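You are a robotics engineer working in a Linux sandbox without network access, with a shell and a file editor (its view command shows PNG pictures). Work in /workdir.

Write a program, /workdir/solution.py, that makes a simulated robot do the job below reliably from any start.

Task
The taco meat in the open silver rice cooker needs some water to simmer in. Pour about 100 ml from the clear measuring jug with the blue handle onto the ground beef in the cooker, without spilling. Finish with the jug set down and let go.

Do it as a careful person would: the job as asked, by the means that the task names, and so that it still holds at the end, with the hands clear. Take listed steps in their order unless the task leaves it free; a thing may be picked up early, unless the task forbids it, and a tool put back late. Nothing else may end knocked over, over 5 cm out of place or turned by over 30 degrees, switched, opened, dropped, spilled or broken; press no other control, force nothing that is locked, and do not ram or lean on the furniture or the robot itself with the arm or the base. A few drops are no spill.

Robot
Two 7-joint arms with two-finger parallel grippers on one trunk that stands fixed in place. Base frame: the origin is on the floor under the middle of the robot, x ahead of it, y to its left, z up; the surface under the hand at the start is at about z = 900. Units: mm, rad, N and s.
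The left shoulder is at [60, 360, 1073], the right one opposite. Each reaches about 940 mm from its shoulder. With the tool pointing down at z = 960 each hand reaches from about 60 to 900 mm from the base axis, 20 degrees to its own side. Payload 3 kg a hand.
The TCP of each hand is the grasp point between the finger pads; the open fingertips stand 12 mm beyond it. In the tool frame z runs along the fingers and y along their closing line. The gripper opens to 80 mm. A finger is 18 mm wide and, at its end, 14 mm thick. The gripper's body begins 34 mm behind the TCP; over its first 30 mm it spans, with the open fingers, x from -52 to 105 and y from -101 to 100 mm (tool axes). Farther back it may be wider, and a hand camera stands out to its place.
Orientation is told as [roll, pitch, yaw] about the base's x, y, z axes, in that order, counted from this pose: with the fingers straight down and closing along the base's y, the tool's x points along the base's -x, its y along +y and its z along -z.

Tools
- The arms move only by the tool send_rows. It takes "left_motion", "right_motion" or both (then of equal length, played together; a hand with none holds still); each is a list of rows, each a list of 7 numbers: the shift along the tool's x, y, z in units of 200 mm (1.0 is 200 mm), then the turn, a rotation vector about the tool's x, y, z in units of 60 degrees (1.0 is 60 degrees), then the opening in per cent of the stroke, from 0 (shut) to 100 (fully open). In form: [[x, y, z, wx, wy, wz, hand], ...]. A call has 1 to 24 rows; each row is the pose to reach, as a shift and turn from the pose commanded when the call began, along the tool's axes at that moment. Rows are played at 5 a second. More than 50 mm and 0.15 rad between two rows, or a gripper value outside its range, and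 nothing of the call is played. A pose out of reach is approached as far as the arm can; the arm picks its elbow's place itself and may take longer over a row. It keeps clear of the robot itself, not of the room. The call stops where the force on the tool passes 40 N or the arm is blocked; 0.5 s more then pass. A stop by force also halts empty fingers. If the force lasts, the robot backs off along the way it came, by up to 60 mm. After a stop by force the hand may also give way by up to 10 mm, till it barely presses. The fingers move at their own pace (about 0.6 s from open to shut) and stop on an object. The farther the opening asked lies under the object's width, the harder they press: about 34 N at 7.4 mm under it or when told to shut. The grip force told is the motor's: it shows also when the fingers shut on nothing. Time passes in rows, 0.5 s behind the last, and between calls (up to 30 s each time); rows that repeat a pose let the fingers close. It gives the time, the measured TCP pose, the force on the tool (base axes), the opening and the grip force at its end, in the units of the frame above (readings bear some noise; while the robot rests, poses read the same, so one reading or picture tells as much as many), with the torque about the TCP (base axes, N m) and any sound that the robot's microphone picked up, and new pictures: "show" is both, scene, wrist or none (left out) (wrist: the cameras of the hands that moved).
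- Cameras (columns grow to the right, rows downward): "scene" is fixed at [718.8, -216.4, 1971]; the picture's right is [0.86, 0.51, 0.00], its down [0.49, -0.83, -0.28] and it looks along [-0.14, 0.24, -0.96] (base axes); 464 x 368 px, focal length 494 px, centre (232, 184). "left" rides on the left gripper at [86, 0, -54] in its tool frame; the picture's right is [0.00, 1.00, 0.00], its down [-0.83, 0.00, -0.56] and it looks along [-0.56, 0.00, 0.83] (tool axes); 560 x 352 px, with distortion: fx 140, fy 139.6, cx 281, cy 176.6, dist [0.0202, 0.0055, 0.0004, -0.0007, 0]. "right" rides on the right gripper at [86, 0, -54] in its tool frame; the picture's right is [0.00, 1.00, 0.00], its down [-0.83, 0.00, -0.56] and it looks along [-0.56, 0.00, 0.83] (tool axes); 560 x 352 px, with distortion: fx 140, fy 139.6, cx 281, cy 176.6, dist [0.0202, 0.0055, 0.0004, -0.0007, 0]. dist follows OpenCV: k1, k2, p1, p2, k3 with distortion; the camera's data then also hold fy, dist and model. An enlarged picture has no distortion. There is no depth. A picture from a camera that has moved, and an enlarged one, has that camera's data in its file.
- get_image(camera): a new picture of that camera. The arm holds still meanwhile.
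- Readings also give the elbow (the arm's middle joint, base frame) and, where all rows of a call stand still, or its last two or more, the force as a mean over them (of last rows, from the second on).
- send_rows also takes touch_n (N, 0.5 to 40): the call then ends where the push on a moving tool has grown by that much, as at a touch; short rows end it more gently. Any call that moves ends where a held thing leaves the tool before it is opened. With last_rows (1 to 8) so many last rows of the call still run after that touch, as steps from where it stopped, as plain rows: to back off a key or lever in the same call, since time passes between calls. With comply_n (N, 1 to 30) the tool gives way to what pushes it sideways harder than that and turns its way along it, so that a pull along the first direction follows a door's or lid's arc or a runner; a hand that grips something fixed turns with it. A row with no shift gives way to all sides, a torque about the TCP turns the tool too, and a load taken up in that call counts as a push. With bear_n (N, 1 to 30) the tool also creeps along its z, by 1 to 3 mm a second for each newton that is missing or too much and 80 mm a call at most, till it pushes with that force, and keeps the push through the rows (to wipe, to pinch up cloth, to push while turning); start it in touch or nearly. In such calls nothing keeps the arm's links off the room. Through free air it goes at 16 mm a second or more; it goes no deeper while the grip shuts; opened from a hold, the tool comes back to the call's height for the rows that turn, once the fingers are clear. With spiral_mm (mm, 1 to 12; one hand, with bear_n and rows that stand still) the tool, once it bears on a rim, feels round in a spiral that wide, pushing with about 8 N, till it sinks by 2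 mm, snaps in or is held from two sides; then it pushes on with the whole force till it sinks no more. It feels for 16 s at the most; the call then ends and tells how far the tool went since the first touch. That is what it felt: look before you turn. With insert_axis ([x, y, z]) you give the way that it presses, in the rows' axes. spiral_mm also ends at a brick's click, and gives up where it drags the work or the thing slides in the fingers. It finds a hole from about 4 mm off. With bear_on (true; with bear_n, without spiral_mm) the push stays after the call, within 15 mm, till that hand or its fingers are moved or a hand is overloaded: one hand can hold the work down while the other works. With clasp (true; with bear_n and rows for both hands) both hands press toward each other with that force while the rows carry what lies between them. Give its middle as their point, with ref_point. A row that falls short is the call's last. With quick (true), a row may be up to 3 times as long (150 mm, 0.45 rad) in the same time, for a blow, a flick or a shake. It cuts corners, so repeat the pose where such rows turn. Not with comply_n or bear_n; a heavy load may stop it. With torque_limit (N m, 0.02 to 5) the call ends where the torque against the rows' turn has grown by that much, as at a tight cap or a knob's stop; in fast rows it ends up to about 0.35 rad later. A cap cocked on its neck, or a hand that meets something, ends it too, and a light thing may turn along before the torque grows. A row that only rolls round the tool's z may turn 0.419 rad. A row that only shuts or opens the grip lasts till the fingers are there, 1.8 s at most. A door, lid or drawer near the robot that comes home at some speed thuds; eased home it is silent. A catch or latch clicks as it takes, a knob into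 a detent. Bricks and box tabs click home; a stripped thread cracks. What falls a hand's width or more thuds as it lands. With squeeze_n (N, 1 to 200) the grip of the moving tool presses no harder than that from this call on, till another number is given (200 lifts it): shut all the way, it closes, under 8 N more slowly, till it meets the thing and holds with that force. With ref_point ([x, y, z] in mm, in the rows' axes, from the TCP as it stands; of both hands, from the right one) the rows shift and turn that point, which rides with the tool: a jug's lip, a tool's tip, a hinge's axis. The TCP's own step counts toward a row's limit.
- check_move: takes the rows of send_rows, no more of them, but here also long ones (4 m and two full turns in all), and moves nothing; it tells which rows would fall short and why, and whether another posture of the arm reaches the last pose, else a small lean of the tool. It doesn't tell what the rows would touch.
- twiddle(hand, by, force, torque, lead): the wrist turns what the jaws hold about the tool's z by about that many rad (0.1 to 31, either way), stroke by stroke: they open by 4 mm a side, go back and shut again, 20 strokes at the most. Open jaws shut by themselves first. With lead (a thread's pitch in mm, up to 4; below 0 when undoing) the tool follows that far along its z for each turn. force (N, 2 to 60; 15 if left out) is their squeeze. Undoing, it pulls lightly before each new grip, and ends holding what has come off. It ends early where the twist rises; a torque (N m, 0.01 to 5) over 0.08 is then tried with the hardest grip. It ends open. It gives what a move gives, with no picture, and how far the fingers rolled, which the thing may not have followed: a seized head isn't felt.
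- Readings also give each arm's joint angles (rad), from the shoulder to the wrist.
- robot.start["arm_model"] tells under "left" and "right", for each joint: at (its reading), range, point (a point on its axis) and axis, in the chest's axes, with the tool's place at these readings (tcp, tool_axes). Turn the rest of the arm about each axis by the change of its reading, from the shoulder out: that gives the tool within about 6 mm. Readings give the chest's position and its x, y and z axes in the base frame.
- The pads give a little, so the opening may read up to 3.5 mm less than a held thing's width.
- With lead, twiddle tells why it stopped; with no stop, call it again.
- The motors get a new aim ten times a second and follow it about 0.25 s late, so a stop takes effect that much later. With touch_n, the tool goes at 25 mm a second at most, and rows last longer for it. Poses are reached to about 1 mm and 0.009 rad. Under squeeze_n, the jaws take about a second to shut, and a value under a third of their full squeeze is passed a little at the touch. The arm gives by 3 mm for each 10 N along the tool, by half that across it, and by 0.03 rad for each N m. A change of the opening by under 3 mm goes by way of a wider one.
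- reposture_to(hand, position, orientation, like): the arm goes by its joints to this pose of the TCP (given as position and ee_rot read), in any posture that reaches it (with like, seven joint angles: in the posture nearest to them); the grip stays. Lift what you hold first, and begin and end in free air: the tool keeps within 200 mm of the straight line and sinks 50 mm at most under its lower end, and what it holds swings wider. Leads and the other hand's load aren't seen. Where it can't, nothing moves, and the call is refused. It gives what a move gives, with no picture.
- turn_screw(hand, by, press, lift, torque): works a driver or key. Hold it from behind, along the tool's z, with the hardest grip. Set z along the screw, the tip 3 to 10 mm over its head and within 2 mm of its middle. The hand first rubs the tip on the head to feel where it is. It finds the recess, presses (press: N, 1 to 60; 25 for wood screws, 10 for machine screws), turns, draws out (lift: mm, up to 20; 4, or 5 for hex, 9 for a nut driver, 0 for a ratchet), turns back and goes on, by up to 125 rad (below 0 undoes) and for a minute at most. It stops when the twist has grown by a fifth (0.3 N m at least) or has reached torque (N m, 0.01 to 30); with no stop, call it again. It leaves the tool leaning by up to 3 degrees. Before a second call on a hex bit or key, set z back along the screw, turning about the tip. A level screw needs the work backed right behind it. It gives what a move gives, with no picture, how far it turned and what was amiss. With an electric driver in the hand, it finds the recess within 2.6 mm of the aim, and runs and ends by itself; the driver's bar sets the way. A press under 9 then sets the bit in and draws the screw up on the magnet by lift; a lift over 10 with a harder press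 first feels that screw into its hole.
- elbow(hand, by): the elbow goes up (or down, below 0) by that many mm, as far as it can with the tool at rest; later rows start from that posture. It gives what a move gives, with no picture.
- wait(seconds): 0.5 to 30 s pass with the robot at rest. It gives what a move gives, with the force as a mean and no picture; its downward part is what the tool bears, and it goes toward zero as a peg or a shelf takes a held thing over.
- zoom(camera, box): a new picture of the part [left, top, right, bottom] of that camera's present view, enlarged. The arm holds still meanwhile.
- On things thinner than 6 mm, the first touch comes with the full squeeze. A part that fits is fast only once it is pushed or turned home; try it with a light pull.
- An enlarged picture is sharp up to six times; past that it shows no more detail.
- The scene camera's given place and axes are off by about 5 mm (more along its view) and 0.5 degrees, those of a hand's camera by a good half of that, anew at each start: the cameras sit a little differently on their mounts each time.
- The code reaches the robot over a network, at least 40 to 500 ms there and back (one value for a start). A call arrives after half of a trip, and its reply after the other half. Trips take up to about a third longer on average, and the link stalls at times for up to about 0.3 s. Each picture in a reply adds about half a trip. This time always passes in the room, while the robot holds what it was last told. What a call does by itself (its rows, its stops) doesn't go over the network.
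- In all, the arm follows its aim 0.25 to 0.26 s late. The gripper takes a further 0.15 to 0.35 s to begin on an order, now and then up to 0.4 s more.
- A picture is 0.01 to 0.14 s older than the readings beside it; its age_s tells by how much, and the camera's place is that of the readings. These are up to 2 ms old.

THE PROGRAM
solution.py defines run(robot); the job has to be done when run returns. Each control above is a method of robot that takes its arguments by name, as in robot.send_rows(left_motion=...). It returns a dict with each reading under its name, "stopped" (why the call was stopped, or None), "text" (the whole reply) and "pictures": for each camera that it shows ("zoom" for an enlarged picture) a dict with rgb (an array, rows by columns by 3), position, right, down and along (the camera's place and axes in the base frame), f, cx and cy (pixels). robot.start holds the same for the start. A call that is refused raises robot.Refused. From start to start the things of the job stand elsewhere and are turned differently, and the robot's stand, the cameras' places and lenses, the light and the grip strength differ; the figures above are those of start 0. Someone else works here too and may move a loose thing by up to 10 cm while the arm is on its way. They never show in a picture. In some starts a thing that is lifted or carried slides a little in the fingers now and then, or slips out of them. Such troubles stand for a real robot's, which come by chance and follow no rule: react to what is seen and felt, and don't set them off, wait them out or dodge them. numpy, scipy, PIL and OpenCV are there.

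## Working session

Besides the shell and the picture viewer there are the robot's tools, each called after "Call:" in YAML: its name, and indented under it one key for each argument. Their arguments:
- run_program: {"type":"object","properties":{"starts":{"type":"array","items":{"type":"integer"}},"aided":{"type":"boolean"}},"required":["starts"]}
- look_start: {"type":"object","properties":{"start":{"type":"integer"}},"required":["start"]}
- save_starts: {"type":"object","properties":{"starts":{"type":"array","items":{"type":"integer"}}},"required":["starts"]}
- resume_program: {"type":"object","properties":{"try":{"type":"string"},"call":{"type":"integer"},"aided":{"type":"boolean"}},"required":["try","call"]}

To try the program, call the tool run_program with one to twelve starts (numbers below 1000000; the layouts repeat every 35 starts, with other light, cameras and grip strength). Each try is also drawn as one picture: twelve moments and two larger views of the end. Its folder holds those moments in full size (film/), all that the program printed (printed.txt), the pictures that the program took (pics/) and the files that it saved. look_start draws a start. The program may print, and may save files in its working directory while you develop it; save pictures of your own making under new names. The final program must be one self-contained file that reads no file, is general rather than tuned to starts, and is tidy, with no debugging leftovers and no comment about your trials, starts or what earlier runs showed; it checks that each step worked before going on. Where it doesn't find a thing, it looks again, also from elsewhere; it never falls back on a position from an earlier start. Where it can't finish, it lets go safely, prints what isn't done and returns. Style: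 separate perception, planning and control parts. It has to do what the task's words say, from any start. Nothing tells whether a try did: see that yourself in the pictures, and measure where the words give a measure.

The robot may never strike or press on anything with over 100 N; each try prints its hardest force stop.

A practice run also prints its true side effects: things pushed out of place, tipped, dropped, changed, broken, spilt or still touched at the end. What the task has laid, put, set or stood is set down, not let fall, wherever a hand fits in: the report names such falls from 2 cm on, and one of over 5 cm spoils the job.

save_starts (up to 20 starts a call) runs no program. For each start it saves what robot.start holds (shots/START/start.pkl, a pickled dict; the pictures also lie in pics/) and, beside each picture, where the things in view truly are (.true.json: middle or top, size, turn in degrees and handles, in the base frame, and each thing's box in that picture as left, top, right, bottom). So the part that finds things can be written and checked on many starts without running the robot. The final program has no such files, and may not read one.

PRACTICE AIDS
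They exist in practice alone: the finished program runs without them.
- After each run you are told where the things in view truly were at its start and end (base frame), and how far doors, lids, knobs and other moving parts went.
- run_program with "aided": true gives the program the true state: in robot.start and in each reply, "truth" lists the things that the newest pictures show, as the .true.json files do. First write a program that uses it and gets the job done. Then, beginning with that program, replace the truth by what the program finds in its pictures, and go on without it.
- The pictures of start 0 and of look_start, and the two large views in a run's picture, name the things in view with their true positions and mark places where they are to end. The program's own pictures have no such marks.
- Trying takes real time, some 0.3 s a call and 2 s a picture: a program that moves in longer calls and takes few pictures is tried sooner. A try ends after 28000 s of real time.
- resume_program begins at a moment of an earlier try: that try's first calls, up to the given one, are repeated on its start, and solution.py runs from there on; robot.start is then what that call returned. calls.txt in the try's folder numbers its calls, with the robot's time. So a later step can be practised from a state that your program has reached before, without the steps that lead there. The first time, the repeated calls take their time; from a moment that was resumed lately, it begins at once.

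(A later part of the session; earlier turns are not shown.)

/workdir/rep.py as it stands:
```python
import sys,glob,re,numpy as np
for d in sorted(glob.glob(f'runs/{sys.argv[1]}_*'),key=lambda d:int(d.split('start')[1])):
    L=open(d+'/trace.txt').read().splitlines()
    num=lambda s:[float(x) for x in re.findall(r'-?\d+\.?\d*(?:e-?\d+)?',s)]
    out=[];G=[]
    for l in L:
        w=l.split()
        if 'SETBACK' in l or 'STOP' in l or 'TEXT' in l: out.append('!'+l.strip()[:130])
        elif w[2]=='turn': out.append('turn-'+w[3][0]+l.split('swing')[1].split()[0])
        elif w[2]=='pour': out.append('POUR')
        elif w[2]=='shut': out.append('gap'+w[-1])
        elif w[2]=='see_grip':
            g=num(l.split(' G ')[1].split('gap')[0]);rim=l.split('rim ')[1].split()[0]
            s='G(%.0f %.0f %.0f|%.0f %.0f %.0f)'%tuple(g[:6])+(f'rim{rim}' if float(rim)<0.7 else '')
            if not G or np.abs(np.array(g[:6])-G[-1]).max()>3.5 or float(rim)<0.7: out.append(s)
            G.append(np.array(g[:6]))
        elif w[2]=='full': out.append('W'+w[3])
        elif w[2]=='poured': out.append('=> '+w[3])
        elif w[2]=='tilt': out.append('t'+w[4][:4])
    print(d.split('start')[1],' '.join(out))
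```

Call:
run_program:
  starts: [1,2,4,6,8,16,19,20,23,25,27,34]
  aided: true

```text
start 1: the program ran to its end; ended at 305 s after 173 calls; force stops 0; side effects: none; picture: runs/012_start1/film.png
truly, at the start (base frame, mm): measuring jug middle [432.0, -196.0, 973.0], turned -107.0 degrees; inner pot middle [825.0, 18.0, 998.0], turned -124.0 degrees; lid release button middle [735.0, 80.0, 1028.0], slid to -0.0 (shut 0.0, open 4.0); black air fryer plug middle [590.0, -588.0, 1062.0], turned -180.0 degrees
truly, at the end (base frame, mm): measuring jug middle [465.0, 1.0, 973.0], turned 153.0 degrees; inner pot middle [825.0, 18.0, 998.0], turned -124.0 degrees
truly, parts that move: lid release button slides from 0 (shut) to 4 (open) mm: -0 at the start, -0 to -0 on the way, -0 at the end; cook button slides from 0 (shut) to 2 (open) mm: -0 at the start, -0 to -0 on the way, -0 at the end; warm button slides from 0 (shut) to 2 (open) mm: -0 at the start, -0 to -0 on the way, -0 at the end; orange air fryer timer dial turns from 0 (shut) to 240 (open) degrees: 0 at the start, 0 to 0 on the way, 0 at the end; orange air fryer heat dial turns from 0 (shut) to 240 (open) degrees: 0 at the start, 0 to 0 on the way, 0 at the end; rice cooker lid turns from 0 (shut) to 91 (open) degrees: 91 at the start, 91 to 91 on the way, 91 at the end
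Setback: the right arm: stopped in row 12 (right hand): the held thing left the tool; the commanded pose is now the measured one
Setback: the right arm: stopped in row 12 (right hand): the held thing left the tool; the commanded pose is now the measured one
Setback: the right arm: stopped in row 1 (right hand): the held thing left the tool; the commanded pose is now the measured one
Done: about 106 ml poured by weight; the jug stands on the counter.

start 2: the program ran to its end; ended at 264 s after 113 calls; force stops 0; side effects: none; picture: runs/012_start2/film.png
truly, at the start (base frame, mm): measuring jug middle [465.0, 48.0, 973.0], turned -161.0 degrees; inner pot middle [775.0, 18.0, 998.0], turned -124.0 degrees; lid release button middle [685.0, 80.0, 1028.0], slid to -0.0 (shut 0.0, open 4.0)
truly, at the end (base frame, mm): measuring jug middle [457.0, 47.0, 973.0], turned -165.0 degrees; inner pot middle [775.0, 18.0, 998.0], turned -124.0 degrees; black air fryer plug middle [540.0, -588.0, 1062.0], turned -180.0 degrees
truly, parts that move: lid release button slides from 0 (shut) to 4 (open) mm: -0 at the start, -0 to -0 on the way, -0 at the end; cook button slides from 0 (shut) to 2 (open) mm: -0 at the start, -0 to -0 on the way, -0 at the end; warm button slides from 0 (shut) to 2 (open) mm: -0 at the start, -0 to -0 on the way, -0 at the end; orange air fryer timer dial turns from 0 (shut) to 240 (open) degrees: 0 at the start, 0 to 0 on the way, 0 at the end; orange air fryer heat dial turns from 0 (shut) to 240 (open) degrees: 0 at the start, 0 to 0 on the way, 0 at the end; rice cooker lid turns from 0 (shut) to 91 (open) degrees: 91 at the start, 91 to 91 on the way, 91 at the end
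Done: about 99 ml poured by weight; the jug stands on the counter.

start 4: the program ran to its end; ended at 467 s after 278 calls; force stops 0; side effects: none; picture: runs/012_start4/film.png
truly, at the start (base frame, mm): measuring jug middle [464.0, -6.0, 973.0], turned -82.0 degrees; inner pot middle [825.0, 18.0, 998.0], turned -124.0 degrees
truly, at the end (base frame, mm): measuring jug middle [476.0, 17.0, 973.0], turned -179.0 degrees; inner pot middle [825.0, 18.0, 998.0], turned -124.0 degrees
truly, parts that move: lid release button slides from 0 (shut) to 4 (open) mm: -0 at the start, -0 to -0 on the way, -0 at the end; cook button slides from 0 (shut) to 2 (open) mm: -0 at the start, -0 to -0 on the way, -0 at the end; warm button slides from 0 (shut) to 2 (open) mm: -0 at the start, -0 to -0 on the way, -0 at the end; orange air fryer heat dial turns from 0 (shut) to 240 (open) degrees: 0 at the start, 0 to 0 on the way, 0 at the end; rice cooker lid turns from 0 (shut) to 91 (open) degrees: 91 at the start, 91 to 91 on the way, 91 at the end; orange air fryer timer dial turns from 0 (shut) to 240 (open) degrees: 0 at the start, 0 to 0 on the way, 0 at the end
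Setback: the left arm: stopped in row 3 (left hand): the held thing left the tool; the commanded pose is now the measured one
Setback: the left arm: stopped in row 6 (left hand): the held thing left the tool; the commanded pose is now the measured one
Setback: the left arm: stopped in row 2 (left hand): the held thing left the tool; the commanded pose is now the measured one
Setback: the left arm: stopped in row 6 (left hand): the held thing left the tool; the commanded pose is now the measured one
Done: about 105 ml poured by weight; the jug stands on the counter.

start 6: the program ran to its end; ended at 348 s after 182 calls; force stops 0; side effects: none; picture: runs/012_start6/film.png
truly, at the start (base frame, mm): measuring jug middle [348.0, 142.0, 973.0], turned 39.0 degrees; inner pot middle [775.0, 68.0, 998.0], turned -125.0 degrees; lid release button middle [685.0, 130.0, 1028.0], slid to -0.0 (shut 0.0, open 4.0); orange air fryer heat dial middle [874.0, 308.0, 1167.0], turned to 0.0 degrees (shut 0.0, open 240.0)
truly, at the end (base frame, mm): measuring jug middle [483.0, 149.0, 973.0], turned 153.0 degrees; inner pot middle [775.0, 68.0, 998.0], turned -125.0 degrees; black air fryer plug middle [540.0, -538.0, 1062.0], turned 180.0 degrees
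truly, parts that move: lid release button slides from 0 (shut) to 4 (open) mm: -0 at the start, -0 to -0 on the way, -0 at the end; orange air fryer heat dial turns from 0 (shut) to 240 (open) degrees: 0 at the start, 0 to 0 on the way, 0 at the end; cook button slides from 0 (shut) to 2 (open) mm: -0 at the start, -0 to -0 on the way, -0 at the end; warm button slides from 0 (shut) to 2 (open) mm: -0 at the start, -0 to -0 on the way, -0 at the end; orange air fryer timer dial turns from 0 (shut) to 240 (open) degrees: 0 at the start, 0 to 0 on the way, 0 at the end; rice cooker lid turns from 0 (shut) to 91 (open) degrees: 91 at the start, 91 to 91 on the way, 91 at the end
Setback: the left arm: stopped in row 3 (left hand): the held thing left the tool; the commanded pose is now the measured one
Done: about 97 ml poured by weight; the jug stands on the counter.

start 8: the program ran to its end; ended at 269 s after 111 calls; force stops 0; side effects: none; picture: runs/012_start8/film.png
truly, at the start (base frame, mm): measuring jug middle [374.0, 25.0, 973.0], turned -167.0 degrees; inner pot middle [775.0, 68.0, 998.0], turned -125.0 degrees; lid release button middle [685.0, 130.0, 1028.0], slid to -0.0 (shut 0.0, open 4.0); orange air fryer heat dial middle [874.0, 308.0, 1167.0], turned to 0.0 degrees (shut 0.0, open 240.0); rice cooker lid middle [885.0, -8.0, 1166.0], turned to 91.0 degrees (shut 0.0, open 91.0); cooking spoon middle [655.0, -265.0, 915.0], turned 68.0 degrees; orange air fryer timer dial middle [903.0, 183.0, 1167.0], turned to 0.0 degrees (shut 0.0, open 240.0); black air fryer heat dial middle [911.0, -318.0, 1149.0], turned to 0.0 degrees (shut 0.0, open 240.0); potato wedge bag middle [708.0, 321.0, 920.0]; black air fryer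 plug middle [540.0, -538.0, 1062.0], turned 180.0 degrees
truly, at the end (base frame, mm): measuring jug middle [369.0, 23.0, 973.0], turned -168.0 degrees; inner pot middle [775.0, 68.0, 998.0], turned -125.0 degrees; black air fryer plug middle [540.0, -538.0, 1062.0], turned 180.0 degrees
truly, parts that move: lid release button slides from 0 (shut) to 4 (open) mm: -0 at the start, -0 to -0 on the way, -0 at the end; orange air fryer heat dial turns from 0 (shut) to 240 (open) degrees: 0 at the start, 0 to 0 on the way, 0 at the end; rice cooker lid turns from 0 (shut) to 91 (open) degrees: 91 at the start, 91 to 91 on the way, 91 at the end; orange air fryer timer dial turns from 0 (shut) to 240 (open) degrees: 0 at the start, 0 to 0 on the way, 0 at the end; black air fryer heat dial turns from 0 (shut) to 240 (open) degrees: 0 at the start, 0 to 0 on the way, 0 at the end; linen drawer slides from 0 (shut) to 340 (open) mm: 0 at the start, 0 to 0 on the way, 0 at the end; cook button slides from 0 (shut) to 2 (open) mm: -0 at the start, -0 to -0 on the way, -0 at the end; warm button slides from 0 (shut) to 2 (open) mm: -0 at the start, -0 to -0 on the way, -0 at the end
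Done: about 96 ml poured by weight; the jug stands on the counter.

start 16: the program ran to its end; ended at 253 s after 120 calls; force stops 0; side effects: none; picture: runs/012_start16/film.png
truly, at the start (base frame, mm): measuring jug middle [489.0, -118.0, 973.0], turned 96.0 degrees; inner pot middle [875.0, 68.0, 998.0], turned -124.0 degrees
truly, at the end (base frame, mm): measuring jug middle [490.0, -106.0, 973.0], turned 95.0 degrees; inner pot middle [875.0, 68.0, 998.0], turned -124.0 degrees
truly, parts that move: lid release button slides from 0 (shut) to 4 (open) mm: -0 at the start, -0 to -0 on the way, -0 at the end; cook button slides from 0 (shut) to 2 (open) mm: -0 at the start, -0 to -0 on the way, -0 at the end; warm button slides from 0 (shut) to 2 (open) mm: -0 at the start, -0 to -0 on the way, -0 at the end; orange air fryer timer dial turns from 0 (shut) to 240 (open) degrees: 0 at the start, 0 to 0 on the way, 0 at the end; rice cooker lid turns from 0 (shut) to 91 (open) degrees: 91 at the start, 91 to 91 on the way, 91 at the end; orange air fryer heat dial turns from 0 (shut) to 240 (open) degrees: 0 at the start, 0 to 0 on the way, 0 at the end
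Done: about 95 ml poured by weight; the jug stands on the counter.

start 19: the program ran to its end; ended at 677 s after 409 calls; force stops 0; side effects: none; picture: runs/012_start19/film.png
truly, at the start (base frame, mm): measuring jug middle [493.0, -224.0, 973.0], turned -51.0 degrees; inner pot middle [825.0, 18.0, 998.0], turned -124.0 degrees; lid release button middle [735.0, 80.0, 1028.0], slid to -0.0 (shut 0.0, open 4.0)
truly, at the end (base frame, mm): measuring jug middle [481.0, 24.0, 973.0], turned 151.0 degrees; inner pot middle [825.0, 18.0, 998.0], turned -124.0 degrees
truly, parts that move: lid release button slides from 0 (shut) to 4 (open) mm: -0 at the start, -0 to -0 on the way, -0 at the end; cook button slides from 0 (shut) to 2 (open) mm: -0 at the start, -0 to -0 on the way, -0 at the end; warm button slides from 0 (shut) to 2 (open) mm: -0 at the start, -0 to -0 on the way, -0 at the end; linen drawer slides from 0 (shut) to 340 (open) mm: 0 at the start, 0 to 0 on the way, 0 at the end; orange air fryer timer dial turns from 0 (shut) to 240 (open) degrees: 0 at the start, 0 to 0 on the way, 0 at the end; orange air fryer heat dial turns from 0 (shut) to 240 (open) degrees: 0 at the start, 0 to 0 on the way, 0 at the end; rice cooker lid turns from 0 (shut) to 91 (open) degrees: 91 at the start, 91 to 91 on the way, 91 at the end
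Setback: the right arm: stopped in row 8 (right hand): the held thing left the tool; the commanded pose is now the measured one
Setback: the right arm: stopped in row 4 (right hand): the held thing left the tool; the commanded pose is now the measured one
Setback: the right arm: stopped in row 3 (right hand): the held thing left the tool; the commanded pose is now the measured one
Setback: the right arm: stopped in row 1 (right hand): the held thing left the tool; the commanded pose is now the measured one
Setback: the left arm: stopped in row 4 (left hand): the held thing left the tool; the commanded pose is now the measured one
Setback: the left arm: stopped in row 6 (left hand): the held thing left the tool; the commanded pose is now the measured one
Setback: the left arm: stopped in row 3 (left hand): the held thing left the tool; the commanded pose is now the measured one
Done: about 101 ml poured by weight; the jug stands on the counter.

start 20: the program ran to its end; ended at 397 s after 225 calls; force stops 0; side effects: none; picture: runs/012_start20/film.png
truly, at the start (base frame, mm): measuring jug middle [461.0, 43.0, 973.0], turned -24.0 degrees; inner pot middle [775.0, 18.0, 998.0], turned -125.0 degrees; lid release button middle [685.0, 80.0, 1028.0], slid to -0.0 (shut 0.0, open 4.0); rice cooker lid middle [885.0, -58.0, 1166.0], turned to 91.0 degrees (shut 0.0, open 91.0); orange air fryer heat dial middle [874.0, 258.0, 1167.0], turned to 0.0 degrees (shut 0.0, open 240.0)
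truly, at the end (base frame, mm): measuring jug middle [439.0, 57.0, 973.0], turned -166.0 degrees; inner pot middle [775.0, 18.0, 998.0], turned -125.0 degrees; black air fryer plug middle [540.0, -588.0, 1062.0], turned 180.0 degrees
truly, parts that move: lid release button slides from 0 (shut) to 4 (open) mm: -0 at the start, -0 to -0 on the way, -0 at the end; rice cooker lid turns from 0 (shut) to 91 (open) degrees: 91 at the start, 91 to 91 on the way, 91 at the end; orange air fryer heat dial turns from 0 (shut) to 240 (open) degrees: 0 at the start, 0 to 0 on the way, 0 at the end; orange air fryer timer dial turns from 0 (shut) to 240 (open) degrees: 0 at the start, 0 to 0 on the way, 0 at the end; cook button slides from 0 (shut) to 2 (open) mm: -0 at the start, -0 to -0 on the way, -0 at the end; warm button slides from 0 (shut) to 2 (open) mm: -0 at the start, -0 to -0 on the way, -0 at the end
Setback: the fingers missed the handle
Setback: the left arm: stopped in row 1 (left hand): the held thing left the tool; the commanded pose is now the measured one
Setback: the left arm: stopped in row 3 (left hand): the held thing left the tool; the commanded pose is now the measured one
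Setback: the left arm: stopped in row 1 (left hand): the held thing left the tool; the commanded pose is now the measured one
Done: about 98 ml poured by weight; the jug stands on the counter.

start 23: the program ran to its end; ended at 261 s after 131 calls; force stops 0; side effects: none; picture: runs/012_start23/film.png
truly, at the start (base frame, mm): measuring jug middle [323.0, 143.0, 973.0], turned 168.0 degrees; inner pot middle [775.0, 68.0, 998.0], turned -125.0 degrees; lid release button middle [685.0, 130.0, 1028.0], slid to -0.0 (shut 0.0, open 4.0); rice cooker lid middle [885.0, -8.0, 1166.0], turned to 91.0 degrees (shut 0.0, open 91.0)
truly, at the end (base frame, mm): measuring jug middle [450.0, 117.0, 973.0], turned -177.0 degrees; inner pot middle [775.0, 68.0, 998.0], turned -125.0 degrees; black air fryer plug middle [540.0, -538.0, 1062.0], turned 180.0 degrees
truly, parts that move: lid release button slides from 0 (shut) to 4 (open) mm: -0 at the start, -0 to -0 on the way, -0 at the end; rice cooker lid turns from 0 (shut) to 91 (open) degrees: 91 at the start, 91 to 91 on the way, 91 at the end; linen drawer slides from 0 (shut) to 340 (open) mm: 0 at the start, 0 to 0 on the way, 0 at the end; cook button slides from 0 (shut) to 2 (open) mm: -0 at the start, -0 to -0 on the way, -0 at the end; warm button slides from 0 (shut) to 2 (open) mm: -0 at the start, -0 to -0 on the way, -0 at the end; orange air fryer heat dial turns from 0 (shut) to 240 (open) degrees: 0 at the start, 0 to 0 on the way, 0 at the end; orange air fryer timer dial turns from 0 (shut) to 240 (open) degrees: 0 at the start, 0 to 0 on the way, 0 at the end
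Setback: the right arm: stopped in row 9 (right hand): the arm was blocked (forearm on something outside); the commanded pose is now the measured one
Setback: the right arm: stopped in row 1 (right hand): the arm was blocked; the commanded pose is now the measured one
Done: about 96 ml poured by weight; the jug stands on the counter.

start 25: the program ran to its end; ended at 249 s after 124 calls; force stops 0; side effects: none; picture: runs/012_start25/film.png
truly, at the start (base frame, mm): measuring jug middle [471.0, -189.0, 973.0], turned 134.0 degrees; inner pot middle [825.0, 68.0, 998.0], turned -125.0 degrees; lid release button middle [735.0, 130.0, 1028.0], slid to -0.0 (shut 0.0, open 4.0); black air fryer plug middle [590.0, -538.0, 1062.0], turned 180.0 degrees; orange air fryer heat dial middle [924.0, 308.0, 1167.0], turned to 0.0 degrees (shut 0.0, open 240.0); orange air fryer timer dial middle [953.0, 183.0, 1167.0], turned to 0.0 degrees (shut 0.0, open 240.0)
truly, at the end (base frame, mm): measuring jug middle [469.0, -177.0, 973.0], turned 143.0 degrees; inner pot middle [825.0, 68.0, 998.0], turned -125.0 degrees; cooking spoon middle [705.0, -265.0, 915.0], turned 68.0 degrees; cook button middle [760.0, -21.0, 963.0], slid to -0.0 (shut 0.0, open 2.0); black air fryer plug middle [590.0, -538.0, 1062.0], turned 180.0 degrees
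truly, parts that move: lid release button slides from 0 (shut) to 4 (open) mm: -0 at the start, -0 to -0 on the way, -0 at the end; orange air fryer heat dial turns from 0 (shut) to 240 (open) degrees: 0 at the start, 0 to 0 on the way, 0 at the end; orange air fryer timer dial turns from 0 (shut) to 240 (open) degrees: 0 at the start, 0 to 0 on the way, 0 at the end; cook button slides from 0 (shut) to 2 (open) mm: -0 at the start, -0 to -0 on the way, -0 at the end; warm button slides from 0 (shut) to 2 (open) mm: -0 at the start, -0 to -0 on the way, -0 at the end; rice cooker lid turns from 0 (shut) to 91 (open) degrees: 91 at the start, 91 to 91 on the way, 91 at the end
Setback: the left arm: a move fell short
Setback: the left arm: a move fell short
Setback: the left arm: a move fell short
Setback: the left arm: a move fell short
Setback: the left arm: a move fell short
Setback: the left arm: a move fell short
Setback: the left arm: a move fell short
Setback: the left arm: a move fell short
Setback: the left arm: a move fell short
Setback: the left arm: a move fell short
Setback: the left arm: a move fell short
Not done: too many setbacks. About 104 ml poured.
The jug could not be put back properly: the left arm: a move fell short

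start 27: the program ran to its end; ended at 302 s after 156 calls; force stops 0; side effects: none; picture: runs/012_start27/film.png
truly, at the start (base frame, mm): measuring jug middle [539.0, 197.0, 973.0], turned -37.0 degrees; inner pot middle [875.0, 68.0, 998.0], turned -125.0 degrees
truly, at the end (base frame, mm): measuring jug middle [457.0, 118.0, 973.0], turned -168.0 degrees; inner pot middle [875.0, 68.0, 998.0], turned -125.0 degrees
truly, parts that move: lid release button slides from 0 (shut) to 4 (open) mm: -0 at the start, -0 to -0 on the way, -0 at the end; orange air fryer heat dial turns from 0 (shut) to 240 (open) degrees: 0 at the start, 0 to 0 on the way, 0 at the end; orange air fryer timer dial turns from 0 (shut) to 240 (open) degrees: 0 at the start, 0 to 0 on the way, 0 at the end; rice cooker lid turns from 0 (shut) to 91 (open) degrees: 91 at the start, 91 to 91 on the way, 91 at the end; cook button slides from 0 (shut) to 2 (open) mm: -0 at the start, -0 to -0 on the way, -0 at the end; linen drawer slides from 0 (shut) to 340 (open) mm: 0 at the start, 0 to 0 on the way, 0 at the end; warm button slides from 0 (shut) to 2 (open) mm: -0 at the start, -0 to -0 on the way, -0 at the end
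Setback: the right arm: stopped in row 9 (right hand): the arm was blocked (forearm on something outside); the commanded pose is now the measured one
Setback: the right arm: stopped in row 2 (right hand): the arm was blocked; the commanded pose is now the measured one
Setback: the left arm: stopped in row 1 (left hand): the held thing left the tool; the commanded pose is now the measured one
Done: about 101 ml poured by weight; the jug stands on the counter.

start 34: the program ran to its end; ended at 427 s after 259 calls; force stops 0; side effects: none; picture: runs/012_start34/film.png
truly, at the start (base frame, mm): measuring jug middle [559.0, -300.0, 973.0], turned -1.0 degrees; inner pot middle [875.0, 18.0, 998.0], turned -124.0 degrees
truly, at the end (base frame, mm): measuring jug middle [536.0, 7.0, 973.0], turned 142.0 degrees; inner pot middle [875.0, 18.0, 998.0], turned -124.0 degrees
truly, parts that move: black air fryer heat dial turns from 0 (shut) to 240 (open) degrees: 0 at the start, 0 to 0 on the way, 0 at the end; black air fryer timer dial turns from 0 (shut) to 240 (open) degrees: 0 at the start, 0 to 0 on the way, 0 at the end; cook button slides from 0 (shut) to 2 (open) mm: -0 at the start, -0 to -0 on the way, -0 at the end; warm button slides from 0 (shut) to 2 (open) mm: -0 at the start, -0 to -0 on the way, -0 at the end; lid release button slides from 0 (shut) to 4 (open) mm: -0 at the start, -0 to -0 on the way, -0 at the end; rice cooker lid turns from 0 (shut) to 91 (open) degrees: 91 at the start, 91 to 91 on the way, 91 at the end; orange air fryer timer dial turns from 0 (shut) to 240 (open) degrees: 0 at the start, 0 to 0 on the way, 0 at the end; orange air fryer heat dial turns from 0 (shut) to 240 (open) degrees: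 0 at the start, 0 to 0 on the way, 0 at the end
Setback: the right arm: stopped in row 1 (right hand): the held thing left the tool; the commanded pose is now the measured one
Setback: the right arm: stopped in row 19 (right hand): the held thing left the tool; the commanded pose is now the measured one
Setback: the fingers missed the handle
Setback: the right arm: stopped in row 1 (right hand): the held thing left the tool; the commanded pose is now the measured one
Done: about 102 ml poured by weight; the jug stands on the counter.
```

```bash
cd /workdir; python rep.py 012
```

```text
1 turn-r-89 gap11.6 !STOP 17 stopped in row 12 (right hand): the held thing left the tool; the commanded pose is now the measured one !#17 t23.4 SETBACK the right arm: stopped in row 12 (right hand): the held thing left the tool; the commanded pose is now the measu G(68 -1 121|-1 -9 -1) turn-r-51 gap12.0 !STOP 58 stopped in row 12 (right hand): the held thing left the tool; the commanded pose is now the measured one !#58 t75.8 SETBACK the right arm: stopped in row 12 (right hand): the held thing left the tool; the commanded pose is now the measu !STOP 63 stopped in row 1 (right hand): the held thing left the tool; the commanded pose is now the measured one !#63 t78.9 SETBACK the right arm: stopped in row 1 (right hand): the held thing left the tool; the commanded pose is now the measur POUR gap13.1 G(77 1 133|-1 -4 -1) W4.55 t61.4 t63.3 t63.9 => 106.35
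2 POUR gap13.2 G(77 1 134|-2 -4 -1) W4.51 G(71 0 129|-1 -3 -1) t61.4 t62.9 t63.7 => 98.65 G(77 1 134|-4 -3 -2)
4 turn-l-83 gap10.9 !STOP 16 stopped in row 3 (left hand): the held thing left the tool; the commanded pose is now the measured one !#16 t23.5 SETBACK the left arm: stopped in row 3 (left hand): the held thing left the tool; the commanded pose is now the measured G(68 0 120|-1 -3 -0)rim0.59 turn-l-97 gap11.8 !STOP 51 stopped in row 6 (left hand): the held thing left the tool; the commanded pose is now the measured one !#51 t71.4 SETBACK the left arm: stopped in row 6 (left hand): the held thing left the tool; the commanded pose is now the measured G(70 -2 118|10 -9 0) turn-l-88 gap11.1 !STOP 87 stopped in row 2 (left hand): the held thing left the tool; the commanded pose is now the measured one !#87 t118.9 SETBACK the left arm: stopped in row 2 (left hand): the held thing left the tool; the commanded pose is now the measure G(68 -0 119|-1 -3 -1)rim0.64 turn-l-85 gap11.9 !STOP 122 stopped in row 6 (left hand): the held thing left the tool; the commanded pose is now the measured one !#122 t167.8 SETBACK the left arm: stopped in row 6 (left hand): the held thing left the tool; the commanded pose is now the measur G(69 -2 119|8 -8 -1) turn-l-78 gap11.9 G(72 2 124|0 -7 0) POUR gap12.4 G(75 -2 132|-0 -2 -0) W4.52 G(67 -3 127|0 -1 1) t61.9 t63.4 t64.2 => 104.99 G(74 -2 132|0 -2 2)
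6 turn-l111 gap11.8 !STOP 18 stopped in row 3 (left hand): the held thing left the tool; the commanded pose is now the measured one !#18 t31.0 SETBACK the left arm: stopped in row 3 (left hand): the held thing left the tool; the commanded pose is now the measured G(69 2 119|-14 -7 -2) turn-l46 gap12.2 G(74 0 127|0 -4 -3) POUR gap13.4 G(75 -1 132|-1 -4 -1) W4.53 G(74 3 133|4 -2 4) G(77 8 134|-0 -0 3) t60.8 t62.7 G(73 7 129|0 -0 3) t63.6 => 96.95 G(80 10 133|5 -4 7)
8 POUR gap12.2 G(77 -0 134|-0 -2 -0) W4.49 G(72 0 130|0 -1 -0) t62.1 t63.3 t63.7 => 96.16 G(76 0 134|-0 -2 0)
16 POUR gap13.9 G(75 -1 133|-2 -6 -1) W4.45 t62.2 t63.3 t63.9 t64.2 => 95.37
19 turn-r-144 gap12.1 !STOP 18 stopped in row 8 (right hand): the held thing left the tool; the commanded pose is now the measured one !#18 t32.1 SETBACK the right arm: stopped in row 8 (right hand): the held thing left the tool; the commanded pose is now the measur G(71 4 120|-18 -8 1) turn-r-10 gap11.9 !STOP 56 stopped in row 4 (right hand): the held thing left the tool; the commanded pose is now the measured one !#56 t86.1 SETBACK the right arm: stopped in row 4 (right hand): the held thing left the tool; the commanded pose is now the measur G(69 -2 119|-0 -8 1) turn-r-12 !STOP 95 stopped in row 3 (right hand): the held thing left the tool; the commanded pose is now the measured one !#95 t143.5 SETBACK the right arm: stopped in row 3 (right hand): the held thing left the tool; the commanded pose is now the measu G(69 1 120|-2 -2 0) turn-r-10 gap12.1 G(68 3 119|-20 -7 2) !STOP 139 stopped in row 1 (right hand): the held thing left the tool; the commanded pose is now the measured one !#139 t203.0 SETBACK the right arm: stopped in row 1 (right hand): the held thing left the tool; the commanded pose is now the meas turn-l0 gap12.1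 !STOP 159 stopped in row 4 (left hand): the held thing left the tool; the commanded pose is now the measured one !#159 t233.2 SETBACK the left arm: stopped in row 4 (left hand): the held thing left the tool; the commanded pose is now the measur G(70 -3 122|-2 -10 -0) turn-l3 gap11.9 !STOP 204 stopped in row 6 (left hand): the held thing left the tool; the commanded pose is now the measured one !#204 t295.9 SETBACK the left arm: stopped in row 6 (left hand): the held thing left the tool; the commanded pose is now the measur turn-l7 !STOP 243 stopped in row 3 (left hand): the held thing left the tool; the commanded pose is now the measured one !#243 t352.1 SETBACK the left arm: stopped in row 3 (left hand): the held thing left the tool; the commanded pose is now the measur G(65 2 125|0 -3 0) turn-l3 gap12.0 G(73 1 131|-0 -3 7) POUR gap12.8 G(78 2 134|-1 -3 -1) W4.52 G(73 0 129|-0 -2 -1) t61.7 t63.1 t64.0 => 101.14
20 turn-l-141 gap0.0 !#15 t21.1 SETBACK the fingers missed the handle G(70 -1 121|1 -3 -0)rim0.69 !STOP 20 stopped in row 1 (left hand): the held thing left the tool; the commanded pose is now the measured one !#20 t25.3 SETBACK the left arm: stopped in row 1 (left hand): the held thing left the tool; the commanded pose is now the measured G(69 -2 121|1 -2 -1)rim0.65 turn-l-139 !STOP 55 stopped in row 3 (left hand): the held thing left the tool; the commanded pose is now the measured one !#55 t73.5 SETBACK the left arm: stopped in row 3 (left hand): the held thing left the tool; the commanded pose is now the measured G(69 -3 123|0 -1 -2)rim0.51 !STOP 60 stopped in row 1 (left hand): the held thing left the tool; the commanded pose is now the measured one !#60 t77.8 SETBACK the left arm: stopped in row 1 (left hand): the held thing left the tool; the commanded pose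 is now the measured G(69 -3 123|0 -1 -2)rim0.51 turn-l-138 gap11.9 G(70 -1 129|-0 -5 3) POUR gap12.5 G(77 1 131|-2 -2 -1) W4.49 G(71 -1 124|-1 -1 -1) t62.2 t63.5 t64.3 => 97.63 G(76 1 131|-2 -2 -1)
23 !STOP 2 stopped in row 9 (right hand): the arm was blocked (forearm on something outside); the commanded pose is now the measured o !#2 t5.1 SETBACK the right arm: stopped in row 9 (right hand): the arm was blocked (forearm on something outside); the commanded po !STOP 3 stopped in row 1 (right hand): the arm was blocked; the commanded pose is now the measured one !#3 t6.1 SETBACK the right arm: stopped in row 1 (right hand): the arm was blocked; the commanded pose is now the measured one turn-l13 gap11.9 G(66 2 131|-2 -1 -2) POUR gap12.2 G(75 -2 131|-0 -0 -1) W4.50 t62.1 t63.5 t64.5 => 95.82
25 POUR gap14.1 G(74 -0 133|-2 -5 -1) G(73 1 133|5 -4 -1) W4.50 G(75 9 135|7 -3 3) t62.1 t63.2 t63.8 => 103.86 !#102 t226.2 SETBACK the left arm: a move fell short !#104 t228.3 SETBACK the left arm: a move fell short !#106 t230.4 SETBACK the left arm: a move fell short !#108 t232.4 SETBACK the left arm: a move fell short !#110 t234.4 SETBACK the left arm: a move fell short !#112 t236.5 SETBACK the left arm: a move fell short !#114 t238.6 SETBACK the left arm: a move fell short !#116 t240.7 SETBACK the left arm: a move fell short !#118 t242.7 SETBACK the left arm: a move fell short !#120 t244.8 SETBACK the left arm: a move fell short !#122 t246.8 SETBACK the left arm: a move fell short
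27 !STOP 2 stopped in row 9 (right hand): the arm was blocked (forearm on something outside); the commanded pose is now the measured o !#2 t5.0 SETBACK the right arm: stopped in row 9 (right hand): the arm was blocked (forearm on something outside); the commanded po !STOP 3 stopped in row 2 (right hand): the arm was blocked; the commanded pose is now the measured one !#3 t7.1 SETBACK the right arm: stopped in row 2 (right hand): the arm was blocked; the commanded pose is now the measured one turn-l-128 gap12.2 G(70 2 124|1 -6 -4) !STOP 29 stopped in row 1 (left hand): the held thing left the tool; the commanded pose is now the measured one !#29 t45.9 SETBACK the left arm: stopped in row 1 (left hand): the held thing left the tool; the commanded pose is now the measured G(70 2 119|1 -9 -3) POUR gap14.4 G(75 -1 133|-2 -6 -1) W4.56 t61.5 t62.9 t64.1 => 100.58
34 turn-r151 gap10.3 !STOP 16 stopped in row 1 (right hand): the held thing left the tool; the commanded pose is now the measured one !#16 t22.6 SETBACK the right arm: stopped in row 1 (right hand): the held thing left the tool; the commanded pose is now the measur G(67 1 125|0 -3 -0) turn-r151 gap12.0 !STOP 59 stopped in row 19 (right hand): the held thing left the tool; the commanded pose is now the measured one !#59 t81.6 SETBACK the right arm: stopped in row 19 (right hand): the held thing left the tool; the commanded pose is now the measu G(69 2 124|3 -8 1) turn-r73 gap3.7 !#102 t140.6 SETBACK the fingers missed the handle G(70 1 125|1 -2 1) !STOP 107 stopped in row 1 (right hand): the held thing left the tool; the commanded pose is now the measured one !#107 t144.3 SETBACK the right arm: stopped in row 1 (right hand): the held thing left the tool; the commanded pose is now the meas turn-r70 gap12.2 G(73 2 131|-0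 -5 -5) POUR gap12.0 G(76 -0 134|-1 -1 -0) W4.51 G(72 -1 128|-0 -1 -0) t62.3 G(76 -0 132|-0 -1 -0) t64.0 => 101.94
```

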